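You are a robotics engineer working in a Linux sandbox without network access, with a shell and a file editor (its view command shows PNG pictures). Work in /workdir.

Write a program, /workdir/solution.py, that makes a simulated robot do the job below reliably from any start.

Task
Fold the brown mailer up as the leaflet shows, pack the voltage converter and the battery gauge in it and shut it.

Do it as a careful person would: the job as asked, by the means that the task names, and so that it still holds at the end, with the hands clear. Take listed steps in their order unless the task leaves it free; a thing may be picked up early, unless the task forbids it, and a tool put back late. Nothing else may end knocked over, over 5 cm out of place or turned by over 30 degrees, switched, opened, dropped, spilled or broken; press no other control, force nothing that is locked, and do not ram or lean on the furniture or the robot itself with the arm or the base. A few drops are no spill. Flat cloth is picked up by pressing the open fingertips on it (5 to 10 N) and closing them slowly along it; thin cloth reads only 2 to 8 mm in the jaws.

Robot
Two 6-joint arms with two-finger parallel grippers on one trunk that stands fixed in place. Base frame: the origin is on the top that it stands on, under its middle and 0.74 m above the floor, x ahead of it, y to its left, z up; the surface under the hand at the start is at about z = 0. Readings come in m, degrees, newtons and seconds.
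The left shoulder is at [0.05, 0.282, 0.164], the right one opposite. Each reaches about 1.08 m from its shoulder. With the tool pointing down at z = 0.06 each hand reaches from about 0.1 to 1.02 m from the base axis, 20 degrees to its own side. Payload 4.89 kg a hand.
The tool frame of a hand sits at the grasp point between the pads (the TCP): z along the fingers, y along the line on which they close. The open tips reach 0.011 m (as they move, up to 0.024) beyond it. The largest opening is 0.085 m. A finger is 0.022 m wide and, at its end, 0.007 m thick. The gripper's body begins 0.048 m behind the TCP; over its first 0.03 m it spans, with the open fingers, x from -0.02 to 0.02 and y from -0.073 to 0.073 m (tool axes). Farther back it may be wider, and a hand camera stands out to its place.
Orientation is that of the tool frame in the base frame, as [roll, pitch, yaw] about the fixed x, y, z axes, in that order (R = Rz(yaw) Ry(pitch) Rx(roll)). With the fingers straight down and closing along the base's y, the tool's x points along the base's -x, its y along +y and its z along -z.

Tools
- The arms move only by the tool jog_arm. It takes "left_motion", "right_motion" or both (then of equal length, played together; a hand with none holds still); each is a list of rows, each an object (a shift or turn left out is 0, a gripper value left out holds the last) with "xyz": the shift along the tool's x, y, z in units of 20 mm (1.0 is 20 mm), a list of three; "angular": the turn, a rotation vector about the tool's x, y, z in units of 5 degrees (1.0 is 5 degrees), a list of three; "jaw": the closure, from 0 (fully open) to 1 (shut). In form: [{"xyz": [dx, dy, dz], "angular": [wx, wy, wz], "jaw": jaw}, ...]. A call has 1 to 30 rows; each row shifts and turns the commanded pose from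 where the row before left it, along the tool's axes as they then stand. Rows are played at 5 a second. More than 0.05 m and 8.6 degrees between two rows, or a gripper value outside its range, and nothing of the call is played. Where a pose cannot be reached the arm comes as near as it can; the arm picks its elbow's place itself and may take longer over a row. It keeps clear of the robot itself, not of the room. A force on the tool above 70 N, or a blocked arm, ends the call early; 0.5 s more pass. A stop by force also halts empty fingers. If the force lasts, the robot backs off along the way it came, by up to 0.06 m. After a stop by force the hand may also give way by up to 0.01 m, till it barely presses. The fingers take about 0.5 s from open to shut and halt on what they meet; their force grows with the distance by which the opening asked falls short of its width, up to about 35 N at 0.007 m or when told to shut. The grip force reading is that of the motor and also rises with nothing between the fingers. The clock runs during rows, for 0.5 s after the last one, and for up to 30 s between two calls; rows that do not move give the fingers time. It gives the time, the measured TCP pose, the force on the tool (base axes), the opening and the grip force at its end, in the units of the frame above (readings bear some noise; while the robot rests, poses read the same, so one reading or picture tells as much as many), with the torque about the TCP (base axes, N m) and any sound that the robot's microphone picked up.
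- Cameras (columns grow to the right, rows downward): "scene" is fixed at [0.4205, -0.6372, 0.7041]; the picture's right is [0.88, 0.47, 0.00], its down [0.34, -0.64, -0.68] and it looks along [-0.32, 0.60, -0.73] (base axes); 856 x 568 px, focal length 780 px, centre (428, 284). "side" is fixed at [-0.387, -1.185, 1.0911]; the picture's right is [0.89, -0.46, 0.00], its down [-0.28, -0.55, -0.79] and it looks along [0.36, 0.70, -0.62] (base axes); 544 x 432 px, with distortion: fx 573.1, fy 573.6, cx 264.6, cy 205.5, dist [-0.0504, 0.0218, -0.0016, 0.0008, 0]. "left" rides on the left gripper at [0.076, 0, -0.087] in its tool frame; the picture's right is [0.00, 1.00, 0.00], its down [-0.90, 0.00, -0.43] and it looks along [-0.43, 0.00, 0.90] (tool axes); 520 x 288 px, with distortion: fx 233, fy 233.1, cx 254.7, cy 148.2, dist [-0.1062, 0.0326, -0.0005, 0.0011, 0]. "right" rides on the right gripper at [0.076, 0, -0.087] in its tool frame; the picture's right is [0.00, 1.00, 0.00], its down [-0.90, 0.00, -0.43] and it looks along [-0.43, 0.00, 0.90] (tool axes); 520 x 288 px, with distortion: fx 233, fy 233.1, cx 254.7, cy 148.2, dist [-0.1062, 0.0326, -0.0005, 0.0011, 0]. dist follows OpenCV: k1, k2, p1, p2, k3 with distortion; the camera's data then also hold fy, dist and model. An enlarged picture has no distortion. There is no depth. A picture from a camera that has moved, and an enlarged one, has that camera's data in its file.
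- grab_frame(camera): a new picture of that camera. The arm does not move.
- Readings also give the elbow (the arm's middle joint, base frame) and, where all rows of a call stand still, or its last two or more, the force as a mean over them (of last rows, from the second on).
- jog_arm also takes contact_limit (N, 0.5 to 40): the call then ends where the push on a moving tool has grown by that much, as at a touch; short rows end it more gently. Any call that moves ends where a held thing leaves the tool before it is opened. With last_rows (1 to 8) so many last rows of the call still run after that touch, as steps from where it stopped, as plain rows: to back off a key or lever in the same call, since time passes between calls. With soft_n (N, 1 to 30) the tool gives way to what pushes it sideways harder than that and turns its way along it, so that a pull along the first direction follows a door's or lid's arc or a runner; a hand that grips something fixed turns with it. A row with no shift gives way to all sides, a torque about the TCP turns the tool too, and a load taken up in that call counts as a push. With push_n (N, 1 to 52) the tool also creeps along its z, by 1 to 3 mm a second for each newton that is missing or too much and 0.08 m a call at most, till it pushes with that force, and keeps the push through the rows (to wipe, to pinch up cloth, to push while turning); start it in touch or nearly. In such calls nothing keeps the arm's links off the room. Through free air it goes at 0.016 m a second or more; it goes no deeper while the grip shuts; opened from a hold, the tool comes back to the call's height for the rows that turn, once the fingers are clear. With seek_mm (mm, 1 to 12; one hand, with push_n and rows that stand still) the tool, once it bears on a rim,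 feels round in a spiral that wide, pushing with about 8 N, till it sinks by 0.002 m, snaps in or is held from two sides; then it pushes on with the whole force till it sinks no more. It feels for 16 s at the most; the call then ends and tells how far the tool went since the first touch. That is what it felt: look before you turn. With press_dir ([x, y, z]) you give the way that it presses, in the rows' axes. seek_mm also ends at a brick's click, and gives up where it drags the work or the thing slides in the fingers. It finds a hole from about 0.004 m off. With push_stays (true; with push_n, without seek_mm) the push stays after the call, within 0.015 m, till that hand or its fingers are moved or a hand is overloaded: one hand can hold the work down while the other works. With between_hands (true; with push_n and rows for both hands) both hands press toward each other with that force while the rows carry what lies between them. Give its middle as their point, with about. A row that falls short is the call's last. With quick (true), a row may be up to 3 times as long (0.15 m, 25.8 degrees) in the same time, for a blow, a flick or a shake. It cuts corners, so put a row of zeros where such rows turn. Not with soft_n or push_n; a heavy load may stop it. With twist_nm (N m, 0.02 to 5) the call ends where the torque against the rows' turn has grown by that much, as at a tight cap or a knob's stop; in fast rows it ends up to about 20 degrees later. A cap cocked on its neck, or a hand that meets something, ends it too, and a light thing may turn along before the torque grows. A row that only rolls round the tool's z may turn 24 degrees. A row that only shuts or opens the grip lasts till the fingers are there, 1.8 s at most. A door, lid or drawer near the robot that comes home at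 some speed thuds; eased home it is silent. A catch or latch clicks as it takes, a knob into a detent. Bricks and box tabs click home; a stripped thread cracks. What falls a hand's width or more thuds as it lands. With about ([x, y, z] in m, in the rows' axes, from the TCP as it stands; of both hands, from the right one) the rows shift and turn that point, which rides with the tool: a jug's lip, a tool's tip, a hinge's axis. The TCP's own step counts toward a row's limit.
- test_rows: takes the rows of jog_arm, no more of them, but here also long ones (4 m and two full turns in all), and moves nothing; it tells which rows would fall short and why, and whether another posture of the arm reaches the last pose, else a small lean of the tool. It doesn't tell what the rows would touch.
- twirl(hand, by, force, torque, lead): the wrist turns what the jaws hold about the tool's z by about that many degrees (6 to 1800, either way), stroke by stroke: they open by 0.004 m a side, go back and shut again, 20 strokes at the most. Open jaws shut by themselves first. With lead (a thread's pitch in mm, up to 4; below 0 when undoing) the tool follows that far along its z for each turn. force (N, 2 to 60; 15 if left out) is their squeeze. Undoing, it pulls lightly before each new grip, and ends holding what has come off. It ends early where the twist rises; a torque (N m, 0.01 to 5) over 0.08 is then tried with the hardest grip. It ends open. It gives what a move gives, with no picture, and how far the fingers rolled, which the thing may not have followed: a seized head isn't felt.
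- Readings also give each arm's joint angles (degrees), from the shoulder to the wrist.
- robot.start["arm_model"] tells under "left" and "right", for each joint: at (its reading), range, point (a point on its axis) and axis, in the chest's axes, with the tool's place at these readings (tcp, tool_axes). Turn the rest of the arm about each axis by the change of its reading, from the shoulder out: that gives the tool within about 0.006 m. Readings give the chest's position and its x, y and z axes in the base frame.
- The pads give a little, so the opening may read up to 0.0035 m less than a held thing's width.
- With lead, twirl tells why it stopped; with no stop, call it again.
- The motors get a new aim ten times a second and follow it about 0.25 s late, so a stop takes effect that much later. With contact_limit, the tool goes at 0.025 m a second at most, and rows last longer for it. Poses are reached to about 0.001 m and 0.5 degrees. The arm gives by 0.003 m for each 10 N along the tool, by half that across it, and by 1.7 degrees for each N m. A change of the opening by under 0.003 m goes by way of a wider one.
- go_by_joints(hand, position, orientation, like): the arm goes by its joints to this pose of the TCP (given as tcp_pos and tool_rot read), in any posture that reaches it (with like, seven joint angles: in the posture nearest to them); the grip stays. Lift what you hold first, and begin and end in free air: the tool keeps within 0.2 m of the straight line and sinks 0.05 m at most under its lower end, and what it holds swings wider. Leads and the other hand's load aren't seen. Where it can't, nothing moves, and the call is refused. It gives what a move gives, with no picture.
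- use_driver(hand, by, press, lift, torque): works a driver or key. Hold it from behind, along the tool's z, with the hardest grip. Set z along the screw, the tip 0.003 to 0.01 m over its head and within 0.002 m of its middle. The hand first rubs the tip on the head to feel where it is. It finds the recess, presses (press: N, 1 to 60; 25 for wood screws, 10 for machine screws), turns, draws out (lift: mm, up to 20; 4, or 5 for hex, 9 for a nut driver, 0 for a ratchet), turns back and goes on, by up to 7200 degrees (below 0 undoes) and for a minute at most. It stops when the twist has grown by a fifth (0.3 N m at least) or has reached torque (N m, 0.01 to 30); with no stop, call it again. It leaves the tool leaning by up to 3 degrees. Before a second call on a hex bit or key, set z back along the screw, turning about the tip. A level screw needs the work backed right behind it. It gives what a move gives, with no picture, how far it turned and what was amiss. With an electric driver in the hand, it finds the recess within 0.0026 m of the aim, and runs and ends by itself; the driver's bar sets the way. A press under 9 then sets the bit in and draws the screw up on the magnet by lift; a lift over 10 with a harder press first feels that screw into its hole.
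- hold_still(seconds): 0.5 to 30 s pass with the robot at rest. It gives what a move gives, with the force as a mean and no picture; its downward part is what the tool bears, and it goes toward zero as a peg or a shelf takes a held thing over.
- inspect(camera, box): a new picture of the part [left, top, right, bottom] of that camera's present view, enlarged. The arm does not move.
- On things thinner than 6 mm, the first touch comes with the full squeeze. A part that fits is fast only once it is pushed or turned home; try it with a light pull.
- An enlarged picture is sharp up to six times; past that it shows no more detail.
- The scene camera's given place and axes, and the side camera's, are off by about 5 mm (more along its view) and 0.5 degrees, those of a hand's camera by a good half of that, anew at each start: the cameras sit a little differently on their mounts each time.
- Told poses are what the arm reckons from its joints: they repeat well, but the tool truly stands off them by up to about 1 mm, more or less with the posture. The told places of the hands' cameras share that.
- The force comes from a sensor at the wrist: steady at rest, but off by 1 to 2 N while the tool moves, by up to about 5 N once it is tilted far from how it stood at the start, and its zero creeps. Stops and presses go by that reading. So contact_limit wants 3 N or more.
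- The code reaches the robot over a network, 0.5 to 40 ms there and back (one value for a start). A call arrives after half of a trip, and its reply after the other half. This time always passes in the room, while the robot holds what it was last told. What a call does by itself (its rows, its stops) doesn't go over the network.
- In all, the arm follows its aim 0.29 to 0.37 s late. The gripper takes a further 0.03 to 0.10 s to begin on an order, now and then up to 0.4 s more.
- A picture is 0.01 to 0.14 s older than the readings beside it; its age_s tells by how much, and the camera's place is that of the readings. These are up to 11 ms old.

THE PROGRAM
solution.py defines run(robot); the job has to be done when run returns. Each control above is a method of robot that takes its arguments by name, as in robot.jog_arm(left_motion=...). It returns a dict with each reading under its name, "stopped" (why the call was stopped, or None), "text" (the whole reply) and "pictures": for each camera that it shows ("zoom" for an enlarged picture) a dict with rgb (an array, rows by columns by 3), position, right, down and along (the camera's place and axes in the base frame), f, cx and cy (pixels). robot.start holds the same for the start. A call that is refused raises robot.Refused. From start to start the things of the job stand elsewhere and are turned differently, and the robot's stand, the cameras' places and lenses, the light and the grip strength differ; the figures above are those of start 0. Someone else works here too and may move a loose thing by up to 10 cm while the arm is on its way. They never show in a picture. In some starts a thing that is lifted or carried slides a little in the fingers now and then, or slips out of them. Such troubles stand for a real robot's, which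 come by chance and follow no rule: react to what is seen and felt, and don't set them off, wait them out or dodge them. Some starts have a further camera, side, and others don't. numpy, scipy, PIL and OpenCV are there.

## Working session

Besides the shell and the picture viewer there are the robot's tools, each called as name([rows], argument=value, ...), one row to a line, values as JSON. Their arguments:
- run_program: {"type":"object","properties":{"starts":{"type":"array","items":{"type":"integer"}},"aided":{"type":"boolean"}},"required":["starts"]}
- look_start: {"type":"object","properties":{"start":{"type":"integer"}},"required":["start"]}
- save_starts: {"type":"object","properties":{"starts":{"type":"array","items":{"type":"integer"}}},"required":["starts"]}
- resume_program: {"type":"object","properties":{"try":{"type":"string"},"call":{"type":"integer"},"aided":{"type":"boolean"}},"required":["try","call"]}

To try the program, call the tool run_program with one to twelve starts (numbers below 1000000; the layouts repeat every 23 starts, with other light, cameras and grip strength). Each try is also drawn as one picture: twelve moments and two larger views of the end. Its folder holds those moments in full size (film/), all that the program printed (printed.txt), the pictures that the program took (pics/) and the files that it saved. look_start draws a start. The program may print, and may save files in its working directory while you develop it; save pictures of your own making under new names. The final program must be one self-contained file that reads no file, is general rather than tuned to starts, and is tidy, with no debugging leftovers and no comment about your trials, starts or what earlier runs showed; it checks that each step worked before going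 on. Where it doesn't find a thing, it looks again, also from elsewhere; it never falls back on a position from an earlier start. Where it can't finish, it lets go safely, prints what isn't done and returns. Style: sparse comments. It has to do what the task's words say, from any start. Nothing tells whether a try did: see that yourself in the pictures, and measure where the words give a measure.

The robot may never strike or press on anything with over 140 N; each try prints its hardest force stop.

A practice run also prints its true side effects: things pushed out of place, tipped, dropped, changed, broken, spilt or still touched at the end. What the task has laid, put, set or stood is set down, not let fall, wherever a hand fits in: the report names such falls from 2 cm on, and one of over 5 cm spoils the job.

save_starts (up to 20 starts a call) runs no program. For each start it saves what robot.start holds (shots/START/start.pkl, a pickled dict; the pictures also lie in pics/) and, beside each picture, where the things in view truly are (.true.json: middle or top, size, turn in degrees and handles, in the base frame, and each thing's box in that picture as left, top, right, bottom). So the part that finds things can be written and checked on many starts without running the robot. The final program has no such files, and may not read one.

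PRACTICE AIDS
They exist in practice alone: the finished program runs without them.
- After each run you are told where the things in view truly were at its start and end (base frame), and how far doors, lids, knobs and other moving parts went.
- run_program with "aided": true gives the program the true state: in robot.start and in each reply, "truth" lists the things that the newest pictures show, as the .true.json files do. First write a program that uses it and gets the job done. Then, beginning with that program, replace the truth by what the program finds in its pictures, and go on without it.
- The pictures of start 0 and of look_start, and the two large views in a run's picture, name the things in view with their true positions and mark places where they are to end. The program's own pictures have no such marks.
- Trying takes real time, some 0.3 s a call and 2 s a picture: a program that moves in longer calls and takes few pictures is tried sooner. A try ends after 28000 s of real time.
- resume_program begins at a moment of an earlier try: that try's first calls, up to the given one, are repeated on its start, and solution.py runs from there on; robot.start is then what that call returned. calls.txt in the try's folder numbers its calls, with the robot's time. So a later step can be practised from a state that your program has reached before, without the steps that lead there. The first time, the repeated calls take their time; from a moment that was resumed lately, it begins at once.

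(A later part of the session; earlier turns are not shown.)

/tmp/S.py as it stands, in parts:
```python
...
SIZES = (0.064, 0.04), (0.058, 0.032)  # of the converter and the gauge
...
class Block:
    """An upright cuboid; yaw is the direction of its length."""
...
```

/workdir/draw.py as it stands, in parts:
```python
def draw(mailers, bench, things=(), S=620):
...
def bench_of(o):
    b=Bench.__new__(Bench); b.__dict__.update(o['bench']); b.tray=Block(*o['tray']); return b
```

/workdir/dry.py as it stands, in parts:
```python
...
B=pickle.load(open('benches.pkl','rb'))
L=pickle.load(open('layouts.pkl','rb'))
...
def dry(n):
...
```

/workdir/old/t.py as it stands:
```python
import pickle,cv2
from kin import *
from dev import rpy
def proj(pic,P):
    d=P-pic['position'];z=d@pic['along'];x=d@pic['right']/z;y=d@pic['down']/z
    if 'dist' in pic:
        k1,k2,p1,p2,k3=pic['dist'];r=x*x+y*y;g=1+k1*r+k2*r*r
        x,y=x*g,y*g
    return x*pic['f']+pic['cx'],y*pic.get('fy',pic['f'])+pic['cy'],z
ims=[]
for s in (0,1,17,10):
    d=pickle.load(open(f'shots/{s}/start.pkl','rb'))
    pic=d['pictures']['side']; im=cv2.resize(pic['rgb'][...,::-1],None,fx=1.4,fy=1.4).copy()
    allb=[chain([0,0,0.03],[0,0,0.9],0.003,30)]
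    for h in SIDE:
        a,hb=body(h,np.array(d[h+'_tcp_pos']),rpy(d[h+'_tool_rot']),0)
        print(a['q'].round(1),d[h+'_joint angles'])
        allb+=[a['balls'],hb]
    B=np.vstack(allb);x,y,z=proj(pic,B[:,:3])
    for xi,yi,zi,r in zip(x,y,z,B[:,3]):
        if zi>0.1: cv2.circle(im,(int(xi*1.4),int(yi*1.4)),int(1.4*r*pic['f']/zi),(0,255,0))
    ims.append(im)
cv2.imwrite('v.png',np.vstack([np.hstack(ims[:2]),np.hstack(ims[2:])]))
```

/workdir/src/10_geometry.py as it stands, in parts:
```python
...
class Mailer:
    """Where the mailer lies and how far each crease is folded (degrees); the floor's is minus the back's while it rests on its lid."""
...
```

```bash
cd /workdir; cat dry.py src/dev.py e.py; cat a.txt; pgrep -af python | head
```

```text
"""offline dry run on the surveyed benches: no pictures, nominal folds"""
import sys, traceback
exec(open('/workdir/solution.py').read())
from fake import Fake
B=pickle.load(open('benches.pkl','rb'))
L=pickle.load(open('layouts.pkl','rb'))
fit_mailer=lambda v,m,s:m
class Dry(Job):
    def snap(s,hand): return None
    def confirm(s,hand): pass
    def look(s,hand,*a,**k):
        s.snap=lambda h:1; r=Job.look(s,hand,*a,**k)
        if not r: s.out.append('NOLOOK')
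        return r
    def locate(s,scans=(),views=None): views or s.look_round(s.mailer.at(0,.02,.03),-s.mailer.v)
    def take_stock(s): pass
    def lock_tab(s,*a): return True
    def pry(s,hand,pose): s.travel(hand,pose)
    def pinch(s,hand,path): s.rig.move(hand,path[1]); s.rig.grip(hand,1)
    def slide(s,place,hand,path):
        s.out.append('->%s(%.0f,%.0f,%.0f)'%(hand[0],*place.centre[:2]*100,place.yaw)); s.rig.press=lambda *a:0; Job.slide(s,place,hand,path)
    def arrange(s,f):
        w,h,p=Job.arrange(s,f); r=w.choose(h,s.mailer,s.room(),s.bench,-1,.02)[0]
        s.out.append('%s%s%.0f'%(h[0].upper(),'-0+'[w.end+1],r*1000)); return w,h,p
    def carry_thing(s,thing,spots,height):
        way=max(s.transfers(thing,spots,height),key=lambda w:w[0],default=None)
        if way is None: raise Trouble('no transfer')
        r,hand,grip,spot=way; s.travel(hand,grip[0]); b=thing.balls(.009,.01); del s.things[thing.size]
        s.load=np.column_stack([(b[:,:3]-grip[1][0])@grip[1][1],b[:,3]]); s.travel(hand,set_down(grip[1],thing,spot,height)[0]); s.load=None
        if s.in_mailer(spot): s.packed[thing.size]=s.mailer.local(spot.centre)[0]
        s.out.append('[%s%.0f (%.0f,%.0f)]'%(hand[0],r*1000,*spot.centre[:2]*100)); return spot
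def dry(n):
    f=Fake(n); j=Dry(f); o=B[n]; j.out=[]; t=time.time()
    for h in SIDE: f.put(h,REST[h])
    j.rig=Rig(f); j.rig.touch=lambda hand,shift,**k: j.rig.go(hand,shifted(j.rig.aim[hand],shift*.5))
    go=j.rig.go; j.rig.go=lambda *a,contact_limit=None,**k: go(*a,**k)
    op=j.rig.opening; j.rig.opening=lambda h: .0095 if j.rig.aim[h][2]==1 and abs(abs(j.mailer.local(j.rig.aim[h][0])[0])-.085)<.006 else op(h)
    j.mailer=Mailer(*o['m']); j.bench=b=Bench.__new__(Bench); b.__dict__.update(o['bench']); b.tray=Block(*o['tray'])
    j.fixed=np.vstack([b.leaflet_balls(),b.tray.balls(.006,.006,hollow=True)]); j.things={z:Block(L[n][k][:2],L[n][k][3],*z) for z,k in zip(SIZES,('voltage converter','battery gauge'))}
    try:
        for name,step,done,scans in j.steps():
            j.out.append('| '+name.split()[0][:2]+name.split()[-1][:2])
            while not done():
                step(); j.clear_off()
                if scans: j.locate()
    except Trouble as e: j.out.append('FAIL '+str(e)+' @'+'<'.join(x.name for x in traceback.extract_tb(e.__traceback__)[::-1][1:4]))
    print(n,'(%.0f,%.0f,%.0f)'%(o['m'][0]*100,o['m'][1]*100,o['m'][2]),*j.out,'cpu %.0f t %.0f'%(time.time()-t,f.t),flush=True)
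    return j
if __name__=='__main__':
    for n in map(int,sys.argv[1:]): dry(n)


# ======== dev only
import time, pickle
QUIET = True
np.set_printoptions(precision=4, suppress=True, linewidth=160)
def tname(n):
    w = n[13:].split()
    s = {'left': -1, 'right': 1}.get(w[0])
    rest = ' '.join(w[1:] if s else w)
    key = {'front wall': 'front', 'back wall': 'back', 'lid': 'lid', 'tuck flap': 'flap', 'outer wall': 'outer', 'wall top': 'top', 'inner wall': 'inner', 'lid wing': 'wing'}.get(rest, rest)
    return (key, s) if s else key
def short(k): return k if isinstance(k, str) else ''.join(w[0] for w in k[0].split()) + '+-'[k[1] < 0]
class Spy:
    """robot proxy that keeps the newest truth"""
    def __init__(s, robot):
        s._r = robot; s.start = robot.start; s.Refused = robot.Refused; s.truth = robot.start.get('truth', []); s.folds = {}; s.n = 0; s.box = None
        s._take(robot.start)
    def _take(s, r):
        if r.get('truth'):
            s.truth = r['truth']
            for t in s.truth:
                if t['name'] == 'brown mailer': s.box = t
                elif 'now' in t and t['name'].startswith('brown mailer'): s.folds[tname(t['name'])] = t['now']
    def __getattr__(s, name):
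        def f(**kw):
            r = getattr(s._r, name)(**kw); s.n += 1; s._take(r)
            if r.get('stopped') and not (kw.get('contact_limit', 99) < 10 and 'changed by' in r['stopped']): print('   [%d] stop: %s' % (s.n, r['stopped'][11:75]))
            if name != 'grab_frame' and s.box:
                m = s.mailer()
                with open('trace.txt', 'a') as o:
                    print(s.n, '%.0f' % r['time'], name[0], ' '.join('%s=%s' % (k[:9], v if not isinstance(v, list) else len(v)) for k, v in kw.items() if k != 'press_dir').replace('left_moti', 'L').replace('right_mot', 'R'), 'STOP' * bool(r.get('stopped')),
                          *['| %s %s o%.1f F%s' % (h[0], (m.local(vec(*r[h + '_tcp_pos'])) * 1000).round(1).tolist(), r[h + '_opening'] * 1000, (vec(*r[h + '_force']) @ m.R).round(1).tolist()) for h in SIDE if r[h + '_tcp_pos'][2] < .33],
                          '| box', *s.box['centre'], s.box['yaw'], s.box['tilt'], ' '.join('%s=%.0f' % (short(k), v) for k, v in s.folds.items() if abs(v) > 1.5), file=o)
            if name == 'jog_arm':
                extra = [l for l in r['text'].split('\n') if not l.startswith(('time', 'left_', 'right_', 'chest', 'left joints', 'right joints', 'stopped'))]
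                extra = [l for l in extra if not l.startswith('stopped') and 'the commanded pose' not in l and 'stops so far' not in l]
                if extra: print('   [%d]' % s.n, str(extra)[:200])
                if 'leant' in r['text'] or 'out of reach' in r['text']:
                    for h in SIDE: print('    ', h, r[h + '_tcp_pos'], r[h + '_tool_rot'], 'elbow', r[h + '_elbow'])
            return r
        return f
    def mailer(s):
        t = s.box['tilt'] if 3 < s.folds.get('back', 0) < 65 and s.box['tilt'] > 2 else 0
        return Mailer(*(vec(*s.box['centre']) - turn(Z, s.box['yaw'])[:, 1] * HINGE_V * (1 - cos(t)))[:2], s.box['yaw'], {**s.folds, 'floor': -t})
    def thing(s, name): return next((t for t in s.truth if t['name'] == name), None)
def tell(rig, tag, *cams):
    s = rig.robot
    for c in cams: s.grab_frame(camera=c)
    m = s.mailer()
    print('[%d] t=%.0f %s' % (s.n, rig.reading['time'], tag), s.box['centre'], s.box['yaw'], 'tilt', s.box['tilt'], ' '.join('%s=%.0f' % (short(k), v) for k, v in s.folds.items() if abs(v) > 1.5 and not (isinstance(k, tuple) and k[0] != 'wing' and abs(v - 90) < 7 and QUIET)),
          '|', *['%s F%s' % (h[0], (rig.force(h) @ m.R).round(1)) for h in SIDE])
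    return m


def why(hand, path, hard, bodies=NOTHING):
    up, lo, slack = arm_balls(hand, path); own = hand_balls(path)
    apart = np.linalg.norm(own[:, PADS:, None, :3] - up[:, None, :, :3], axis=3) - own[:, PADS:, None, 3] - up[:, None, :, 3]
    x, y, z, r = np.hstack([own[:, PADS:], lo, up]).T
    t = {'reach': slack, 'self': apart.min(), 'table': (z - r).min() + .01, 'behind': (x - r).min() + ELBOW_ROOM[0], 'beside': ELBOW_ROOM[1] - (abs(y) + r).max()}
    for n, p in (('hand', own), ('lower', lo), ('upper', up)):
        for k, b in (('post', POST), ('room', hard), ('other', bodies)): t[n + '-' + k] = gap(p, b)
    n = min(t, key=t.get); return '%s %.0f' % (n, t[n] * 1000)
def explain(works, room, place=None):
    for w in works:
        for h in w.hands:
            pl = place or w.mailer; out = []
            for st in w.steps:
                who = h if st.leading else OTHER[h]; hard = np.vstack([room, placed(st.tall, w.mailer, pl)])
                P = [[carried(p, w.mailer, pl) for p in sampled(path)] for path in st.paths]
                k = int(np.argmax([min(r, clearance(who, p, hard)) for r, p in zip(st.rooms, P)]))
                out.append('%s#%d card %.0f %s' % (who[0], k, st.rooms[k] * 1000, why(who, P[k], hard)))
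            print('  end', w.end, 'space %.0f' % (1000 * gap(placed(w.space, w.mailer, pl), np.vstack([room, POST]))), ' ; '.join(out))
import sys, traceback
LIMIT = 2
_run = run
def fs(folds, ref=None, tol=0):
    return ' '.join('%s=%.0f' % (short(k), v) for k, v in folds.items() if (abs(v - ref[k]) > tol if ref else abs(v) > 1.5))
class Dev(Job):
    n = 0; troubles = 0
    def log(s, *a): print('[%d] t=%.0f' % (s.robot.n, s.rig.reading['time']), *a, flush=True)
    def truth(s): return s.robot.mailer() if s.robot.box else None
    def err(s, m):
        t = s.truth()
        return (*(t.local(m.centre)[:2] * 1000), wrap(m.yaw - t.yaw)) if t else (0, 0, 0)
    def dump(s, tag, views, prior, **more):
        t = s.truth(); s.n += 1
        pickle.dump(dict(tag=tag, views=[(v.name, {**v.picture, 'rgb': cv2.imencode('.png', v.rgb)[1]}, v.aims) for v in views], mounts={k: v.copy() for k, v in s.mounts.items()},
                         prior=prior and (*prior.centre[:2], prior.yaw, prior.folds), truth=t and (*t.centre[:2], t.yaw, t.folds), wood=s.bench and s.bench.wood, **more), open('d%02d_%s.pkl' % (s.n, tag), 'wb'))
    def snap(s, hand):
        v = Job.snap(s, hand); v.aims = dict(s.rig.aim); s.recent = (getattr(s, 'recent', []) + [v])[-8:]; return v
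    def survey(s):
        Job.survey(s); b = s.bench
        s.dump('survey', s.recent, s.mailer, bench=dict(wood=b.wood, depth=b.depth, leaflet=b.leaflet), tray=b.tray and (b.tray.centre, b.tray.yaw, b.tray.length, b.tray.width), things=[(t.centre, t.yaw, t.length, t.width) for t in s.things.values()])
        s.log('survey err %.1f %.1f %.1f' % s.err(s.mailer), 'agree %.2f' % agreement(s.recent, s.mailer), 'leaf', np.round(b.leaflet, 2), b.depth, 'things', len(s.things))
    def locate(s, scans=(), views=None):
        prior = s.mailer
        try: views = Job.locate(s, scans, views)
        except Trouble as e:
            s.log('LOCATE FAILED'); s.dump('locate', s.recent, prior, scans=scans); raise
        s.dump('locate', views, prior, scans=scans)
        t = s.truth(); m = s.mailer
        if not t: s.log('  seen', m.centre[:2], '%.0f' % m.yaw, 'agree %.2f' % agreement(views, m), fs(m.folds, prior.folds, 2)); return views
        e = s.err(m); bad = max(map(abs, e)) > 3; T = {k: v for k, v in t.folds.items() if isinstance(k, str) or k[0] not in WALL or k[1] in s.open_ends() or k[0] == 'outer'}
        s.log('  seen err %.1f %.1f %.1f' % e, 'BAD' * bool(bad), 'moved %.0f %.0f %.0f' % s.err(prior), 'agree %.2f' % agreement(views, m), '| true', fs(T, prior.folds, 5), '| est', fs({k: m.folds[k] for k in T}, T, 6))
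        return views
    def confirm(s, hand):
        prior = s.mailer; n = s.robot.n
        try: Job.confirm(s, hand)
        finally:
            e = s.err(prior)
            if s.robot.n > n: s.dump('confirm', s.recent[-1:], prior)
            if max(map(abs, e)) > 4: s.log('  confirm: truly off %.1f %.1f %.1f' % e)
    def slide(s, place, hand, path):
        s.log('  slide', hand, place.centre[:2], place.yaw); Job.slide(s, place, hand, path)
    def arrange(s, f):
        t = time.process_time(); w, h, p = Job.arrange(s, f)
        s.log('  plan', h, w.end, 'room %.0f' % (1000 * w.choose(h, s.mailer, s.room(), s.bench, -1, .02)[0]), [[q is k for q in st.paths].index(True) for st, k in zip(w.steps, p)], 'cpu %.0f' % (time.process_time() - t)); return w, h, p
    def note_thing(s, thing, seen, score):
        T = [t for t in s.robot.truth if t['name'] in ('voltage converter', 'battery gauge')]
        s.dump('thing', s.recent[-1:], s.mailer, thing=(thing.centre, thing.yaw, thing.length, thing.width), true=T)
        f = lambda b: b and T and min(((np.linalg.norm(b.centre[:2] - t['centre'][:2]).round(4), ((b.centre[:2] - t['centre'][:2]) @ turn(Z, t['yaw'])[:2, :2] * 1000).round().astype(int).tolist(), round(wrap(b.yaw - t['yaw'], 180))) for t in T))[1:]
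        s.log('  thing', f(thing), 'close %.2f' % score, f(seen))
    def take_stock(s):
        n = s.robot.n
        try: Job.take_stock(s)
        finally:
            if s.robot.n > n:
                s.dump('stock', s.recent, s.mailer); s.log('  stock', [t.centre[:2].round(3).tolist() for t in s.things.values()], [round(u * 1000) for u in s.packed.values()])
    def do(s, name, step, done, scans):
        def logged():
            s.log(name)
            try: step()
            except Trouble as e:
                s.troubles += 1
                if s.troubles > LIMIT: raise RuntimeError(str(e))
                raise
        Job.do(s, name, logged, done, scans)
def run(robot):
    out = sys.stdout; sys.stdout = open('log.txt', 'w')
    robot = Spy(robot); job = Dev(robot)
    try:
        job.survey()
        for step in job.steps(): job.do(*step)
        msg = 'DONE'
    except Exception as e:
        print(' < '.join('%s:%d' % (x.name, x.lineno) for x in traceback.extract_tb(e.__traceback__)[::-1][:5])); msg = 'FAIL %r' % e
    t = job.truth(); job.log(msg, t and fs(t.folds)); sys.stdout = out; print(msg)
0 (15,13,-64) | clpl [l15 (30,-34)] | fowa FAIL the hands find no room to work @arrange<fold_front<dry cpu 14 t 19
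16 (14,8,-101) | clpl [l15 (30,-32)] | fowa ->l(26,9,-101) L015 | crwa L-15 | fowa ->l(20,-5,-156) L-14 | roen FAIL the hands find no room to work @arrange<close_end<dry cpu 98 t 304
18 (14,11,-101) | clpl | fowa ->l(26,9,-101) L013 | crwa L-20 | fowa ->l(20,9,-136) R+16 | roen ->l(21,9,-116) ->l(24,9,-71) R+3 ->l(31,16,74) R-13 | papa [l11 (26,-34)] ->l(31,13,79) L07 [l7 (31,15)] R04 [r6 (30,10)] | bewi R-20 ->l(31,13,74) L+16 | befl ->l(30,8,69) R-14 | shli L+8 cpu 152 t 976
1 (22,-12,110) | clpl | fowa R020 | crwa ->l(30,-8,100) L+15 | fowa ->l(33,-7,95) R-18 | roen ->l(31,-8,75) L+11 ->l(32,11,100) R-13 | papa L07 [l7 (31,13)] L06 [l6 (32,8)] | bewi R-19 ->l(35,10,75) L+20 | befl R-14 | shli L+8 cpu 49 t 891
2 (16,-8,74) | clpl | fowa L019 | crwa L+17 | fowa ->l(24,-6,189) L-12 | roen ->l(24,-6,234) L-14 ->l(28,3,289) R+18 | papa [l12 (26,30)] L07 [r7 (27,5)] R06 [r6 (29,0)] | bewi R+20 L-13 | befl R+14 | shli R+7 cpu 39 t 823
3 (23,-2,69) | clpl [l15 (28,28)] | fowa R020 | crwa ->l(28,-4,59) L+20 | fowa ->l(27,-13,9) L+20 | roen ->l(29,-11,74) L+15 ->l(26,-8,224) L-16 | papa L07 [l7 (28,-7)] [l15 (26,30)] L06 [r6 (24,-10)] | bewi L-20 ->l(27,-3,269) R+20 | befl L-14 | shli R+7 cpu 51 t 905
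4 (16,-12,92) | clpl | fowa L020 | crwa ->l(23,-17,2) L+20 | fowa ->r(23,-13,-78) L-13 | roen ->r(21,-13,-163) FAIL the right hand finds no free way @travel<park<look_round cpu 38 t 323
5 (20,-18,114) | clpl [l15 (28,34)] | fowa R013 | crwa ->l(26,-5,149) L-18 | fowa ->l(30,-3,184) L-11 | roen ->l(32,-6,239) L-16 ->l(32,-1,284) R+18 | papa L07 [l7 (31,2)] R06 [l6 (33,-3)] | bewi R+19 L-20 | befl L-14 | shli R+7 cpu 52 t 836
7 (20,-10,106) | clpl | fowa L020 | crwa ->l(20,16,196) L-14 | fowa ->l(23,12,256) R+13 | roen ->l(20,-12,201) NOLOOK L-13 FAIL the right hand finds no free way @travel<approach<hold_front cpu 38 t 305
8 (14,-19,109) | clpl [l15 (26,30)] | fowa ->r(14,-18,109) R011 | crwa ->l(28,-20,64) R-13 | fowa ->l(27,-20,-1) L+20 | roen ->l(28,-11,69) L+13 ->l(25,-6,224) L-13 | papa L06 [l6 (24,-8)] L06 [l6 (27,-4)] | bewi L-19 ->l(25,1,249) R+20 | befl ->l(25,1,274) R+14 | shli R+7 cpu 77 t 984
```

```bash
cd /workdir; cat src/30_vision.py; cat t.py; tail -3 b.txt
```

```text
# ---- pictures

BINS = 16
CAMERA, SIGHT = vec(0.076, 0, -0.087), vec(-sin(15), 0, cos(15))


def viewpoint(target, distance, x, tilt):
    """The pose from which the hand's camera sees a target above its fingers, looking away from x."""
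    return pose_at(target, upright(x, 15 - tilt, -x), CAMERA + distance * SIGHT, 0.0)


def line_strength(grey, width=1.3):
    """For BINS directions, how much each pixel looks like an edge or a dark line across that direction (0 to 1)."""
    y, x = np.mgrid[-8:9, -8:9]
    planes = []
    for angle in np.arange(BINS) * 180 / BINS:
        across, along = (x * cos(angle) + y * sin(angle)) / width, (y * cos(angle) - x * sin(angle)) / 3.0
        bell = np.exp(-(across ** 2 + along ** 2) / 2)
        step, dip = across * bell, (across ** 2 - 1) * bell
        step, dip = [cv2.filter2D(grey, -1, (k - bell * k.sum() / bell.sum()) / abs(k).sum()) for k in (step, dip)]
        planes.append(0.6 * step ** 2 + 1.5 * np.maximum(dip, 0) ** 2)
    return np.array(planes)


def squash(energy, valid):
    grain = np.median(energy.mean(0)[valid]) if valid.any() else 1.0
    return energy / (energy + 2 * np.roll(energy, BINS // 2, 0) + 0.25 * energy.max(0) + 8 * grain + 1e-6)


class View:
    """A picture with its camera; mount corrects the told place (turn and shift in the camera's axes)."""

    def __init__(self, name, picture, robot_balls, mounts):
        self.name, self.picture, self.mounts, self.rgb = name, picture, mounts, picture['rgb']
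        self.told = np.column_stack([picture[k] for k in ('right', 'down', 'along')])
        self.free = np.ones(self.rgb.shape[:2], np.uint8)
        rim = np.array([(cos(a), sin(a), 0) for a in range(0, 360, 30)])
        for ball in robot_balls:
            ray = ball[:3] - self.place()[0]
            if ray @ self.told[:, 2] > 1.2 * ball[3] and np.linalg.norm(ray) > ball[3] + 0.012:
                disc = rim @ np.linalg.svd(ray[None])[2][[1, 2, 0]]
                cv2.fillConvexPoly(self.free, np.clip(self.project(ball[:3] + 1.1 * ball[3] * disc), -4000, 4000).astype(np.int32), 0)
        self.free = cv2.erode(self.free, np.ones((7, 7)), borderValue=0) > 0
        self.grey = np.log(self.rgb.mean(2, dtype='f4') + 12)
        self.energy = line_strength(self.grey)
        self.lines = squash(self.energy, self.free)

    def place(self, mount=None):
        mount = self.mounts[self.name] if mount is None else mount
        return self.picture['position'] + self.told @ mount[3:], self.told @ cv2.Rodrigues(mount[:3])[0]

    def project(self, points, mount=None):
        position, axes = self.place(mount)
        local, c = (points - position) @ axes, self.picture
        depth = np.maximum(local[..., 2], np.hypot(local[..., 0], local[..., 1]) / 5 + 1e-6)
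        x, y = local[..., 0] / depth, local[..., 1] / depth
        k1, k2, p1, p2, k3 = c.get('dist', np.zeros(5))
        r = np.minimum(x * x + y * y, 2.5)
        radial = 1 + r * (k1 + r * (k2 + r * k3))
        x, y = x * radial + 2 * p1 * x * y + p2 * (r + 2 * x * x), y * radial + 2 * p2 * x * y + p1 * (r + 2 * y * y)
        return np.stack([x * c['f'] + c['cx'], y * c.get('fy', c['f']) + c['cy']], -1)

    def at(self, image, points):
        """The image's values where points appear, and whether they are in free view."""
        size = vec(*self.free.shape[::-1])
        column, row = np.moveaxis(np.rint(np.clip(self.project(points), 0, size - 1)).astype(int), -1, 0)
        return image[row, column], self.free[row, column]

    def flattened(self, image, grid):
        pixels = np.clip(self.project(grid), -10, 4000).astype('f4')
        return cv2.remap(image, pixels, None, cv2.INTER_LINEAR, borderMode=cv2.BORDER_REPLICATE), self.at(image, grid)[1]

    def across(self, points, tangents):
        """Pixels, unit normals and direction bins of line pieces."""
        pixels = self.project(points)
        along = self.project(points + 0.001 * tangents) - pixels
        angle = np.arctan2(along[:, 0], -along[:, 1])
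        return pixels, np.column_stack([np.cos(angle), np.sin(angle)]), np.rint(angle / np.pi * BINS).astype(int) % BINS

    def sample(self, planes, pixels, bins):
        bins = np.broadcast_to(bins, pixels.shape[:-1])
        return ndimage.map_coordinates(planes, [bins, pixels[..., 1], pixels[..., 0]], order=1)


def plane(xs, ys, z):
    return np.stack([*np.meshgrid(xs, ys, indexing='ij'), np.full((len(xs), len(ys)), z)], -1)


# ---- finding the mailer by its edges and creases

def make_edges():
    points, tangents, owners = [], [], []
    for name, (*_, outline) in PANELS.items():
        for a, b in zip(outline, np.roll(outline, -1, 0)):
            n = int(round(np.linalg.norm(b - a) / 0.006))
            for t in (np.arange(n) + 0.5) / max(n, 1):
                points.append(a + (b - a) * t), tangents.append(unit(b - a)), owners.append(list(PANELS).index(name))
    return np.array(points), np.array(tangents), np.array(owners)


def make_chart():
    """The panels' numbers on a millimetre grid over the flat blank."""
    chart = np.full((600, 600), 255, np.uint8)
    for number, (*_, outline) in enumerate(PANELS.values()):
        cv2.fillPoly(chart, [np.rint(outline[:, 1::-1] * 1000 + 300).astype(np.int32)], number)
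    return chart


EDGE_POINTS, EDGE_TANGENTS, EDGE_OWNERS = make_edges()
CHART = make_chart()
CHANCE = 0.2  # the line strength that speaks neither for nor against an edge


def edges_of(mailer):
    frames = mailer.frames()
    R, shift = [np.array([frames[name][k] for name in PANELS])[EDGE_OWNERS] for k in (0, 1)]
    points = np.einsum('nij,nj->ni', R, EDGE_POINTS) + shift
    # What lies on the table shows its upper face.
    points[:, 2] = np.maximum(points[:, 2], CARD)
    return points, np.einsum('nij,nj->ni', R, EDGE_TANGENTS)


def in_sight(view, mailer, points):
    eye, frames, seen = view.place()[0], mailer.frames(), view.at(view.free, points)[1]
    for number, name in enumerate(PANELS):
        R, shift = frames[name]
        start, ends = (eye - shift) @ R - CARD / 2 * Z, (points - shift) @ R - CARD / 2 * Z
        behind = (ends[:, 2] * np.sign(start[2]) < -0.002)
        hits = start + (ends[behind] - start) * (start[2] / (start[2] - ends[behind, 2:]))
        seen[behind] &= CHART[tuple(np.clip(hits[:, :2] * 1000 + 300.5, 0, 599).astype(int).T)] != number
    return seen


def sighted(view, mailer, points, tangents):
    """Which edge points a view shows; their pixels, normals and bins; and their share in the line that they fall on."""
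    seen = np.flatnonzero(in_sight(view, mailer, points))
    pixels, normals, bins = view.across(points[seen], tangents[seen])
    spots = np.column_stack([pixels, 3 * cos(360 * bins / BINS), 3 * sin(360 * bins / BINS)])
    crowd = np.maximum(0, 1 - cKDTree(spots).query(spots, 8, distance_upper_bound=3.5)[0] / 3.5).sum(1)
    return seen, pixels, normals, bins, 1 / crowd


def evidence(views, mailer):
    """How much the views speak for the mailer's edges, and how much of them is in sight."""
    edges, total, count = edges_of(mailer), 0, 0
    for view in views:
        _, pixels, _, bins, share = sighted(view, mailer, *edges)
        total, count = total + share @ (view.sample(view.lines, pixels, bins) - CHANCE), count + share.sum()
    return total, count


def rough_places(views, mailer, reach, yaws, keep=6, step=0.003):
    """The likeliest places within reach, judged by the edges on the table and at the height of the rim."""
    span = int(np.ceil(0.3 / step))
    xs, ys = [c + step * np.arange(-int(r / step) - span, int(r / step) + span + 1) for c, r in zip(mailer.centre, reach)]
    points, tangents = edges_of(mailer)
    seen = np.any([in_sight(view, mailer, points) for view in views], 0) if any(mailer.folds.values()) else np.ones(len(points), bool)
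    layers = []
    for z in (CARD, 0.06):
        level = seen & (abs(points[:, 2] - z) < 0.005) & (abs(tangents[:, 2]) < 0.3)
        if level.any():
            flat = [view.flattened(view.grey, plane(xs, ys, z)) for view in views]
            votes = sum((squash(line_strength(grey, 1.1), free) - CHANCE) * free for grey, free in flat)
            votes /= np.sqrt(np.maximum(1, sum(free for _, free in flat)))
            layers.append((points[level] - mailer.centre, tangents[level], votes.astype('f4')))
    found, size = [], (len(xs) - 2 * span, len(ys) - 2 * span)
    for yaw in yaws:
        score, R = np.zeros(size, 'f4'), turn(Z, yaw)
        for offsets, directions, votes in layers:
            cells, directions = np.rint(offsets @ R.T / step).astype(int) + span, directions @ R.T
            bins = np.rint(np.arctan2(directions[:, 1], -directions[:, 0]) / np.pi * BINS).astype(int) % BINS
            for (i, j, _), k in zip(cells, bins):
                score += votes[k, i:i + size[0], j:j + size[1]]
        for _ in range(3):
            i, j = np.unravel_index(score.argmax(), size)
            found.append((score[i, j], mailer.moved(xs[i + span], ys[j + span], mailer.yaw + yaw)))
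            score[max(0, i - 3):i + 4, max(0, j - 3):j + 4] = -np.inf
    places = []
    for _, place in sorted(found, key=lambda f: -f[0]):
        if len(places) < keep and not any(place.near(other, 0.008, 8) for other in places):
            places.append(place)
    return places


def refine(views, mailer, free=(), calibrate=(), windows=(4, 3, 2)):
    """Fits the mailer's place, the named folds and the named cameras' mounts to the nearest lines."""
    mounts = views[0].mounts

    def unpack(values):
        moved = mailer.moved(*(mailer.centre[:2] + values[:2] / 1000), mailer.yaw + values[2])
        moved.folds.update({name: mailer.folds[name] + change for name, change in zip(free, values[3:])})
        own = values[3 + len(free):].reshape(-1, 6) / 1000
        return moved, {**mounts, **dict(zip(calibrate, own))}

    values = np.concatenate([np.zeros(3 + len(free)), *(mounts[name] * 1000 for name in calibrate)])
    doubt = np.concatenate([(20, 20, 10), np.full(len(free), 15), *([6, 6, 6, 3, 3, 3] for _ in calibrate)])
    for window in windows:
        now, fitted = unpack(values)
        mounts.update(fitted)
        points, tangents = edges_of(now)
        matches, steps = [], np.arange(-window, window + 0.1, 0.25)
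        for view in views:
            seen, pixels, normals, bins, share = sighted(view, now, points, tangents)
            track = pixels[:, None] + steps[:, None] * normals[:, None]
            best = (view.sample(view.energy, track, bins[:, None]) * np.exp(-0.5 * (steps / window) ** 2)).argmax(1)
            targets = track[np.arange(len(seen)), best]
            weights = share * np.maximum(0, view.sample(view.lines, targets, bins) - CHANCE / 2) * (abs(steps[best]) < window)
            matches.append((view, seen, targets, normals, np.sqrt(weights)))

        def misfit(trial):
            moved, tried = unpack(trial)
            ends = edges_of(moved)[0]
            errors = [w * ((view.project(ends[seen], tried[view.name]) - targets) * normals).sum(1) for view, seen, targets, normals, w in matches]
            return np.concatenate([e / np.sqrt(1 + abs(e) / 0.5) for e in errors] + [trial / doubt])

        values = least_squares(misfit, values, max_nfev=6, diff_step=None, x_scale=doubt).x
    mailer, fitted = unpack(values)
    mounts.update(fitted)
    return mailer


def agreement(views, mailer):
    total, count = evidence(views, mailer)
    return total / max(count, 60)


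def scan(name, *limits):
    return [{name: angle} for angle in np.arange(*limits)]


def fit_mailer(views, expected, scans):
    """Refits the mailer near its place; each scan lists folds of which one holds. What is hidden stays as expected."""
    def merit(trial):
        return evidence(views, trial)[0] - sum(min(3, 0.1 * abs(trial.folds[name] - expected.folds[name])) for name in names)

    names, mailer = {name for trials in scans for name in trials[0]}, expected
    scans = [scan(name, 60, 101, 3) for name in ('back', 'front') if expected.folds[name] > 55 and name not in names] + list(scans)
    names |= {'floor', 'front', 'back'}
    for _ in range(2):
        for trials in scans:
            mailer = max(mailer, *map(mailer.folded, trials), key=merit)
        mailer = refine(views, mailer, [name for name in PANELS if name in names and mailer.folds[name]], windows=(5, 3, 2))
    return mailer


def search_mailer(views, mailer, reach, yaws):
    places = [refine(views, place, windows=(4,)) for place in rough_places(views, mailer, reach, yaws)]
    return max(places, key=lambda place: evidence(views, place)[0])


def find_mailer(views, mailer, scans=(), swing=45):
    """Fits the mailer where it was and, in case it has been moved, where else it seems to be; returns the better."""
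    near = fit_mailer(views, mailer, scans)
    other = search_mailer(views, near, (0.125, 0.125), np.arange(-swing, swing + 1, 3))
    if other.near(near, 0.003, 2):
        return near
    far = fit_mailer(views, mailer.moved(*other.centre[:2], other.yaw), scans)
    better = evidence(views, far)[0] > 1.1 * evidence(views, near)[0] and agreement(views, far) > agreement(views, near)
    return far if better else near
exec(open('dry.py').read().split("if __name__")[0])
_t=Rig.travel
def travel(s,hand,goal,hard,load=None):
    try: _t(s,hand,goal,hard,load)
    except Cramped:
        b=s.bodies(OTHER[hand]); a=s.aim[hand]
        print('  from',a[0],Rotation.from_matrix(a[1]).as_euler('xyz',True).round(),why(hand,[a],hard,b),'to',goal[0],Rotation.from_matrix(goal[1]).as_euler('xyz',True).round(),why(hand,[goal],hard,b),'load',load is not None)
        for extra in (0,360):
            P=around_shoulder(hand,[a]+between(a,goal,.03,7,extra),0); print('  ',[why(hand,[p],hard,b) for p in P[::max(1,len(P)//8)]])
        pickle.dump((hand,dict(s.aim),goal,hard,load),open('/tmp/route%d.pkl'%N,'wb'))
        raise
Rig.travel=travel
for N in map(int,sys.argv[1:]): dry(N)
19 (16,-11,118) | clpl [l15 (24,28)] | fowa L013 | crwa ->l(21,-3,143) L-4 | fowa FAIL the hands find no room to work @arrange<fold_back<dry cpu 102 t 176
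20 (18,-10,58) | clpl | fowa R020 | crwa L+19 | fowa ->l(26,-11,-42) NOLOOK R+13 | roen ->r(26,-11,-57) ->r(28,-2,-122) L-18 ->l(26,4,-72) R+12 | papa L06 [r7 (27,2)] [l15 (28,32)] L06 [l6 (25,7)] | bewi R+20 ->l(25,3,-92) L-13 | befl R+14 | shli R+7 cpu 127 t 861
21 (10,-16,107) | clpl | fowa ->r(12,-14,107) R011 | crwa ->l(22,-3,142) L-17 | fowa ->l(22,8,237) R+17 | roen ->l(22,3,217) ->l(22,-10,202) L-11 ->r(22,6,327) R+7 | papa L06 [l6 (24,5)] L04 [l6 (19,7)] | bewi R+20 ->r(22,-0,282) L-17 | befl L-14 | shli R+7 cpu 83 t 946
```

```bash
cd /workdir; cat fake.py; cat draw.py | head -40
```

```text
"""offline dry run: rows are integrated, touches happen after 8 mm"""
import numpy as np, pickle
from scipy.spatial.transform import Rotation as Rot
class Fake:
    class Refused(Exception): pass
    def __init__(s, n=1):
        s.start = pickle.load(open(f'/workdir/shots/{n}/start.pkl', 'rb'))
        s.p = {h: [np.array(s.start[h + '_tcp_pos']), Rot.from_euler('xyz', s.start[h + '_tool_rot'], True).as_matrix(), 0.0] for h in ('left', 'right')}
        s.t = 0; s.log = []
    def put(s, h, pose):
        s.p[h] = list(pose); s.start = s.reply()
    def reply(s, stopped=None):
        r = {'stopped': stopped, 'text': '', 'time': s.t}
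        for h, (p, R, j) in s.p.items():
            r[h + '_tcp_pos'] = p.tolist(); r[h + '_tool_rot'] = Rot.from_matrix(R).as_euler('xyz', True).tolist(); r[h + '_force'] = [0, 0, 0]; r[h + '_opening'] = max(0.0027, 0.085 * (1 - j))
        return r
    def jog_arm(s, contact_limit=None, **kw):
        stop = None
        for h in s.p:
            d = 0
            for row in kw.get(h + '_motion', []):
                p, R, j = s.p[h]; step = np.array(row['xyz']) * 0.02
                assert np.linalg.norm(step) <= 0.05 and np.linalg.norm(row['angular']) * 5 <= 8.6, row
                s.p[h] = [p + R @ step, R @ Rot.from_rotvec(np.radians(np.array(row['angular']) * 5)).as_matrix(), row['jaw']]
                s.log.append((h, tuple(s.p[h])))
                d += np.linalg.norm(step)
                if contact_limit and d > 0.0075: stop = 'touch'; break
        s.t += 0.5 + 0.2 * max(len(kw.get(h + '_motion', [])) for h in s.p)
        return s.reply(stop)
    def hold_still(s, seconds): s.t += seconds; return s.reply()
def draw(mailers, bench, things=(), S=620):
    im = np.full((int(.95*S), int(.72*S), 3), 255, np.uint8)
    P = lambda p: (int((p[0]+.17)*S), int((.475-p[1])*S))
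    for x in bench.depth: cv2.line(im, P((x,-1)), P((x,1)), (0,0,0), 1)
    for b in np.vstack([POST[:8], ARM_FEET[[0,7]]]): cv2.circle(im, P(b), int(b[3]*S), (90,90,90), 1)
    for b in SHOULDERS: cv2.circle(im, P(b), int(b[3]*S), (220,220,220), 1)
    for b in bench.leaflet_balls()[::19]: cv2.circle(im, P(b), int(b[3]*S), (0,160,0), -1)
    for t in [bench.tray, *things]:
        cv2.polylines(im, [np.array([P(t.centre+a*t.along*t.length/2+b*t.across*t.width/2) for a,b in ((1,1),(1,-1),(-1,-1),(-1,1))])], True, (255,0,0), 1)
    for m, c in zip(mailers, [(0,100,200),(200,0,200),(0,0,255),(120,120,0)]):
        for n,(R,t) in list(m.frames().items())[1:]: cv2.polylines(im, [np.array([P(p) for p in PANELS[n][3]@R.T+t])], True, c, 1)
    return im
def bench_of(o):
    b=Bench.__new__(Bench); b.__dict__.update(o['bench']); b.tray=Block(*o['tray']); return b
```

```bash
cd /workdir; export OMP_NUM_THREADS=1; cat > /tmp/m.py <<'E'
exec(open('/workdir/dry.py').read().split("if __name__")[0]); exec(open('/workdir/draw.py').read())
ims=[]
for n in (0,6,16,18,13,19,12,21):
    o=B[n]; th=[Block(L[n][k][:2],L[n][k][3],*z) for z,k in zip(SIZES,('voltage converter','battery gauge'))]
    im=draw([Mailer(*o['m'])],bench_of(o),th,S=520); cv2.putText(im,str(n),(5,20),0,.7,(0,0,0),2); ims.append(im)
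cv2.imwrite('/workdir/v.png',np.vstack([np.hstack(ims[:4]),np.hstack(ims[4:])]))
for n in B: print(n, B[n]['bench']['depth'].round(2), np.round(B[n]['bench']['leaflet'],2), np.round(B[n]['tray'][0][:2],2))
E
python /tmp/m.py
```

```text
0 [-0.05  0.63] [0.42 0.   2.  ] [ 0.17 -0.26]
10 [-0.31  0.31] [ -0.16  -0.01 186.  ] [0.05 0.27]
13 [-0.35  0.3 ] [ -0.14  -0.05 168.  ] [0.06 0.23]
14 [-0.22  0.4 ] [ -0.09  -0.07 178.  ] [0.15 0.21]
16 [-0.05  0.62] [0.4  0.09 2.  ] [ 0.19 -0.26]
2 [-0.26  0.35] [ -0.11  -0.07 186.  ] [0.05 0.22]
20 [-0.35  0.35] [ -0.1   -0.04 190.  ] [0.14 0.24]
21 [-0.35  0.31] [ -0.15  -0.18 174.  ] [0.06 0.2 ]
3 [-0.35  0.35] [ -0.1   -0.03 182.  ] [0.07 0.25]
5 [-0.35  0.4 ] [ -0.08  -0.09 178.  ] [0.25 0.24]
6 [-0.05  0.63] [  0.39  -0.07 352.  ] [ 0.19 -0.26]
8 [-0.35  0.35] [ -0.08  -0.12 178.  ] [0.12 0.19]
1 [-0.35  0.4 ] [ -0.07  -0.1  178.  ] [0.1  0.21]
11 [-0.35  0.3 ] [ -0.15  -0.01 182.  ] [0.08 0.25]
12 [-0.35  0.3 ] [ -0.13   0.01 172.  ] [0.05 0.23]
15 [-0.35  0.35] [ -0.11   0.06 172.  ] [0.12 0.29]
17 [-0.35  0.35] [ -0.1    0.05 182.  ] [0.07 0.25]
18 [-0.05  0.63] [0.41 0.03 4.  ] [ 0.25 -0.22]
19 [-0.35  0.3 ] [ -0.13   0.02 176.  ] [0.06 0.18]
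22 [-0.35  0.35] [ -0.12  -0.02 174.  ] [0.05 0.25]
4 [-0.35  0.3 ] [ -0.17  -0.08 178.  ] [0.03 0.18]
7 [-0.35  0.3 ] [ -0.15  -0.04 186.  ] [0.06 0.21]
9 [-0.35  0.35] [ -0.11  -0.04 188.  ] [0.1  0.29]
```

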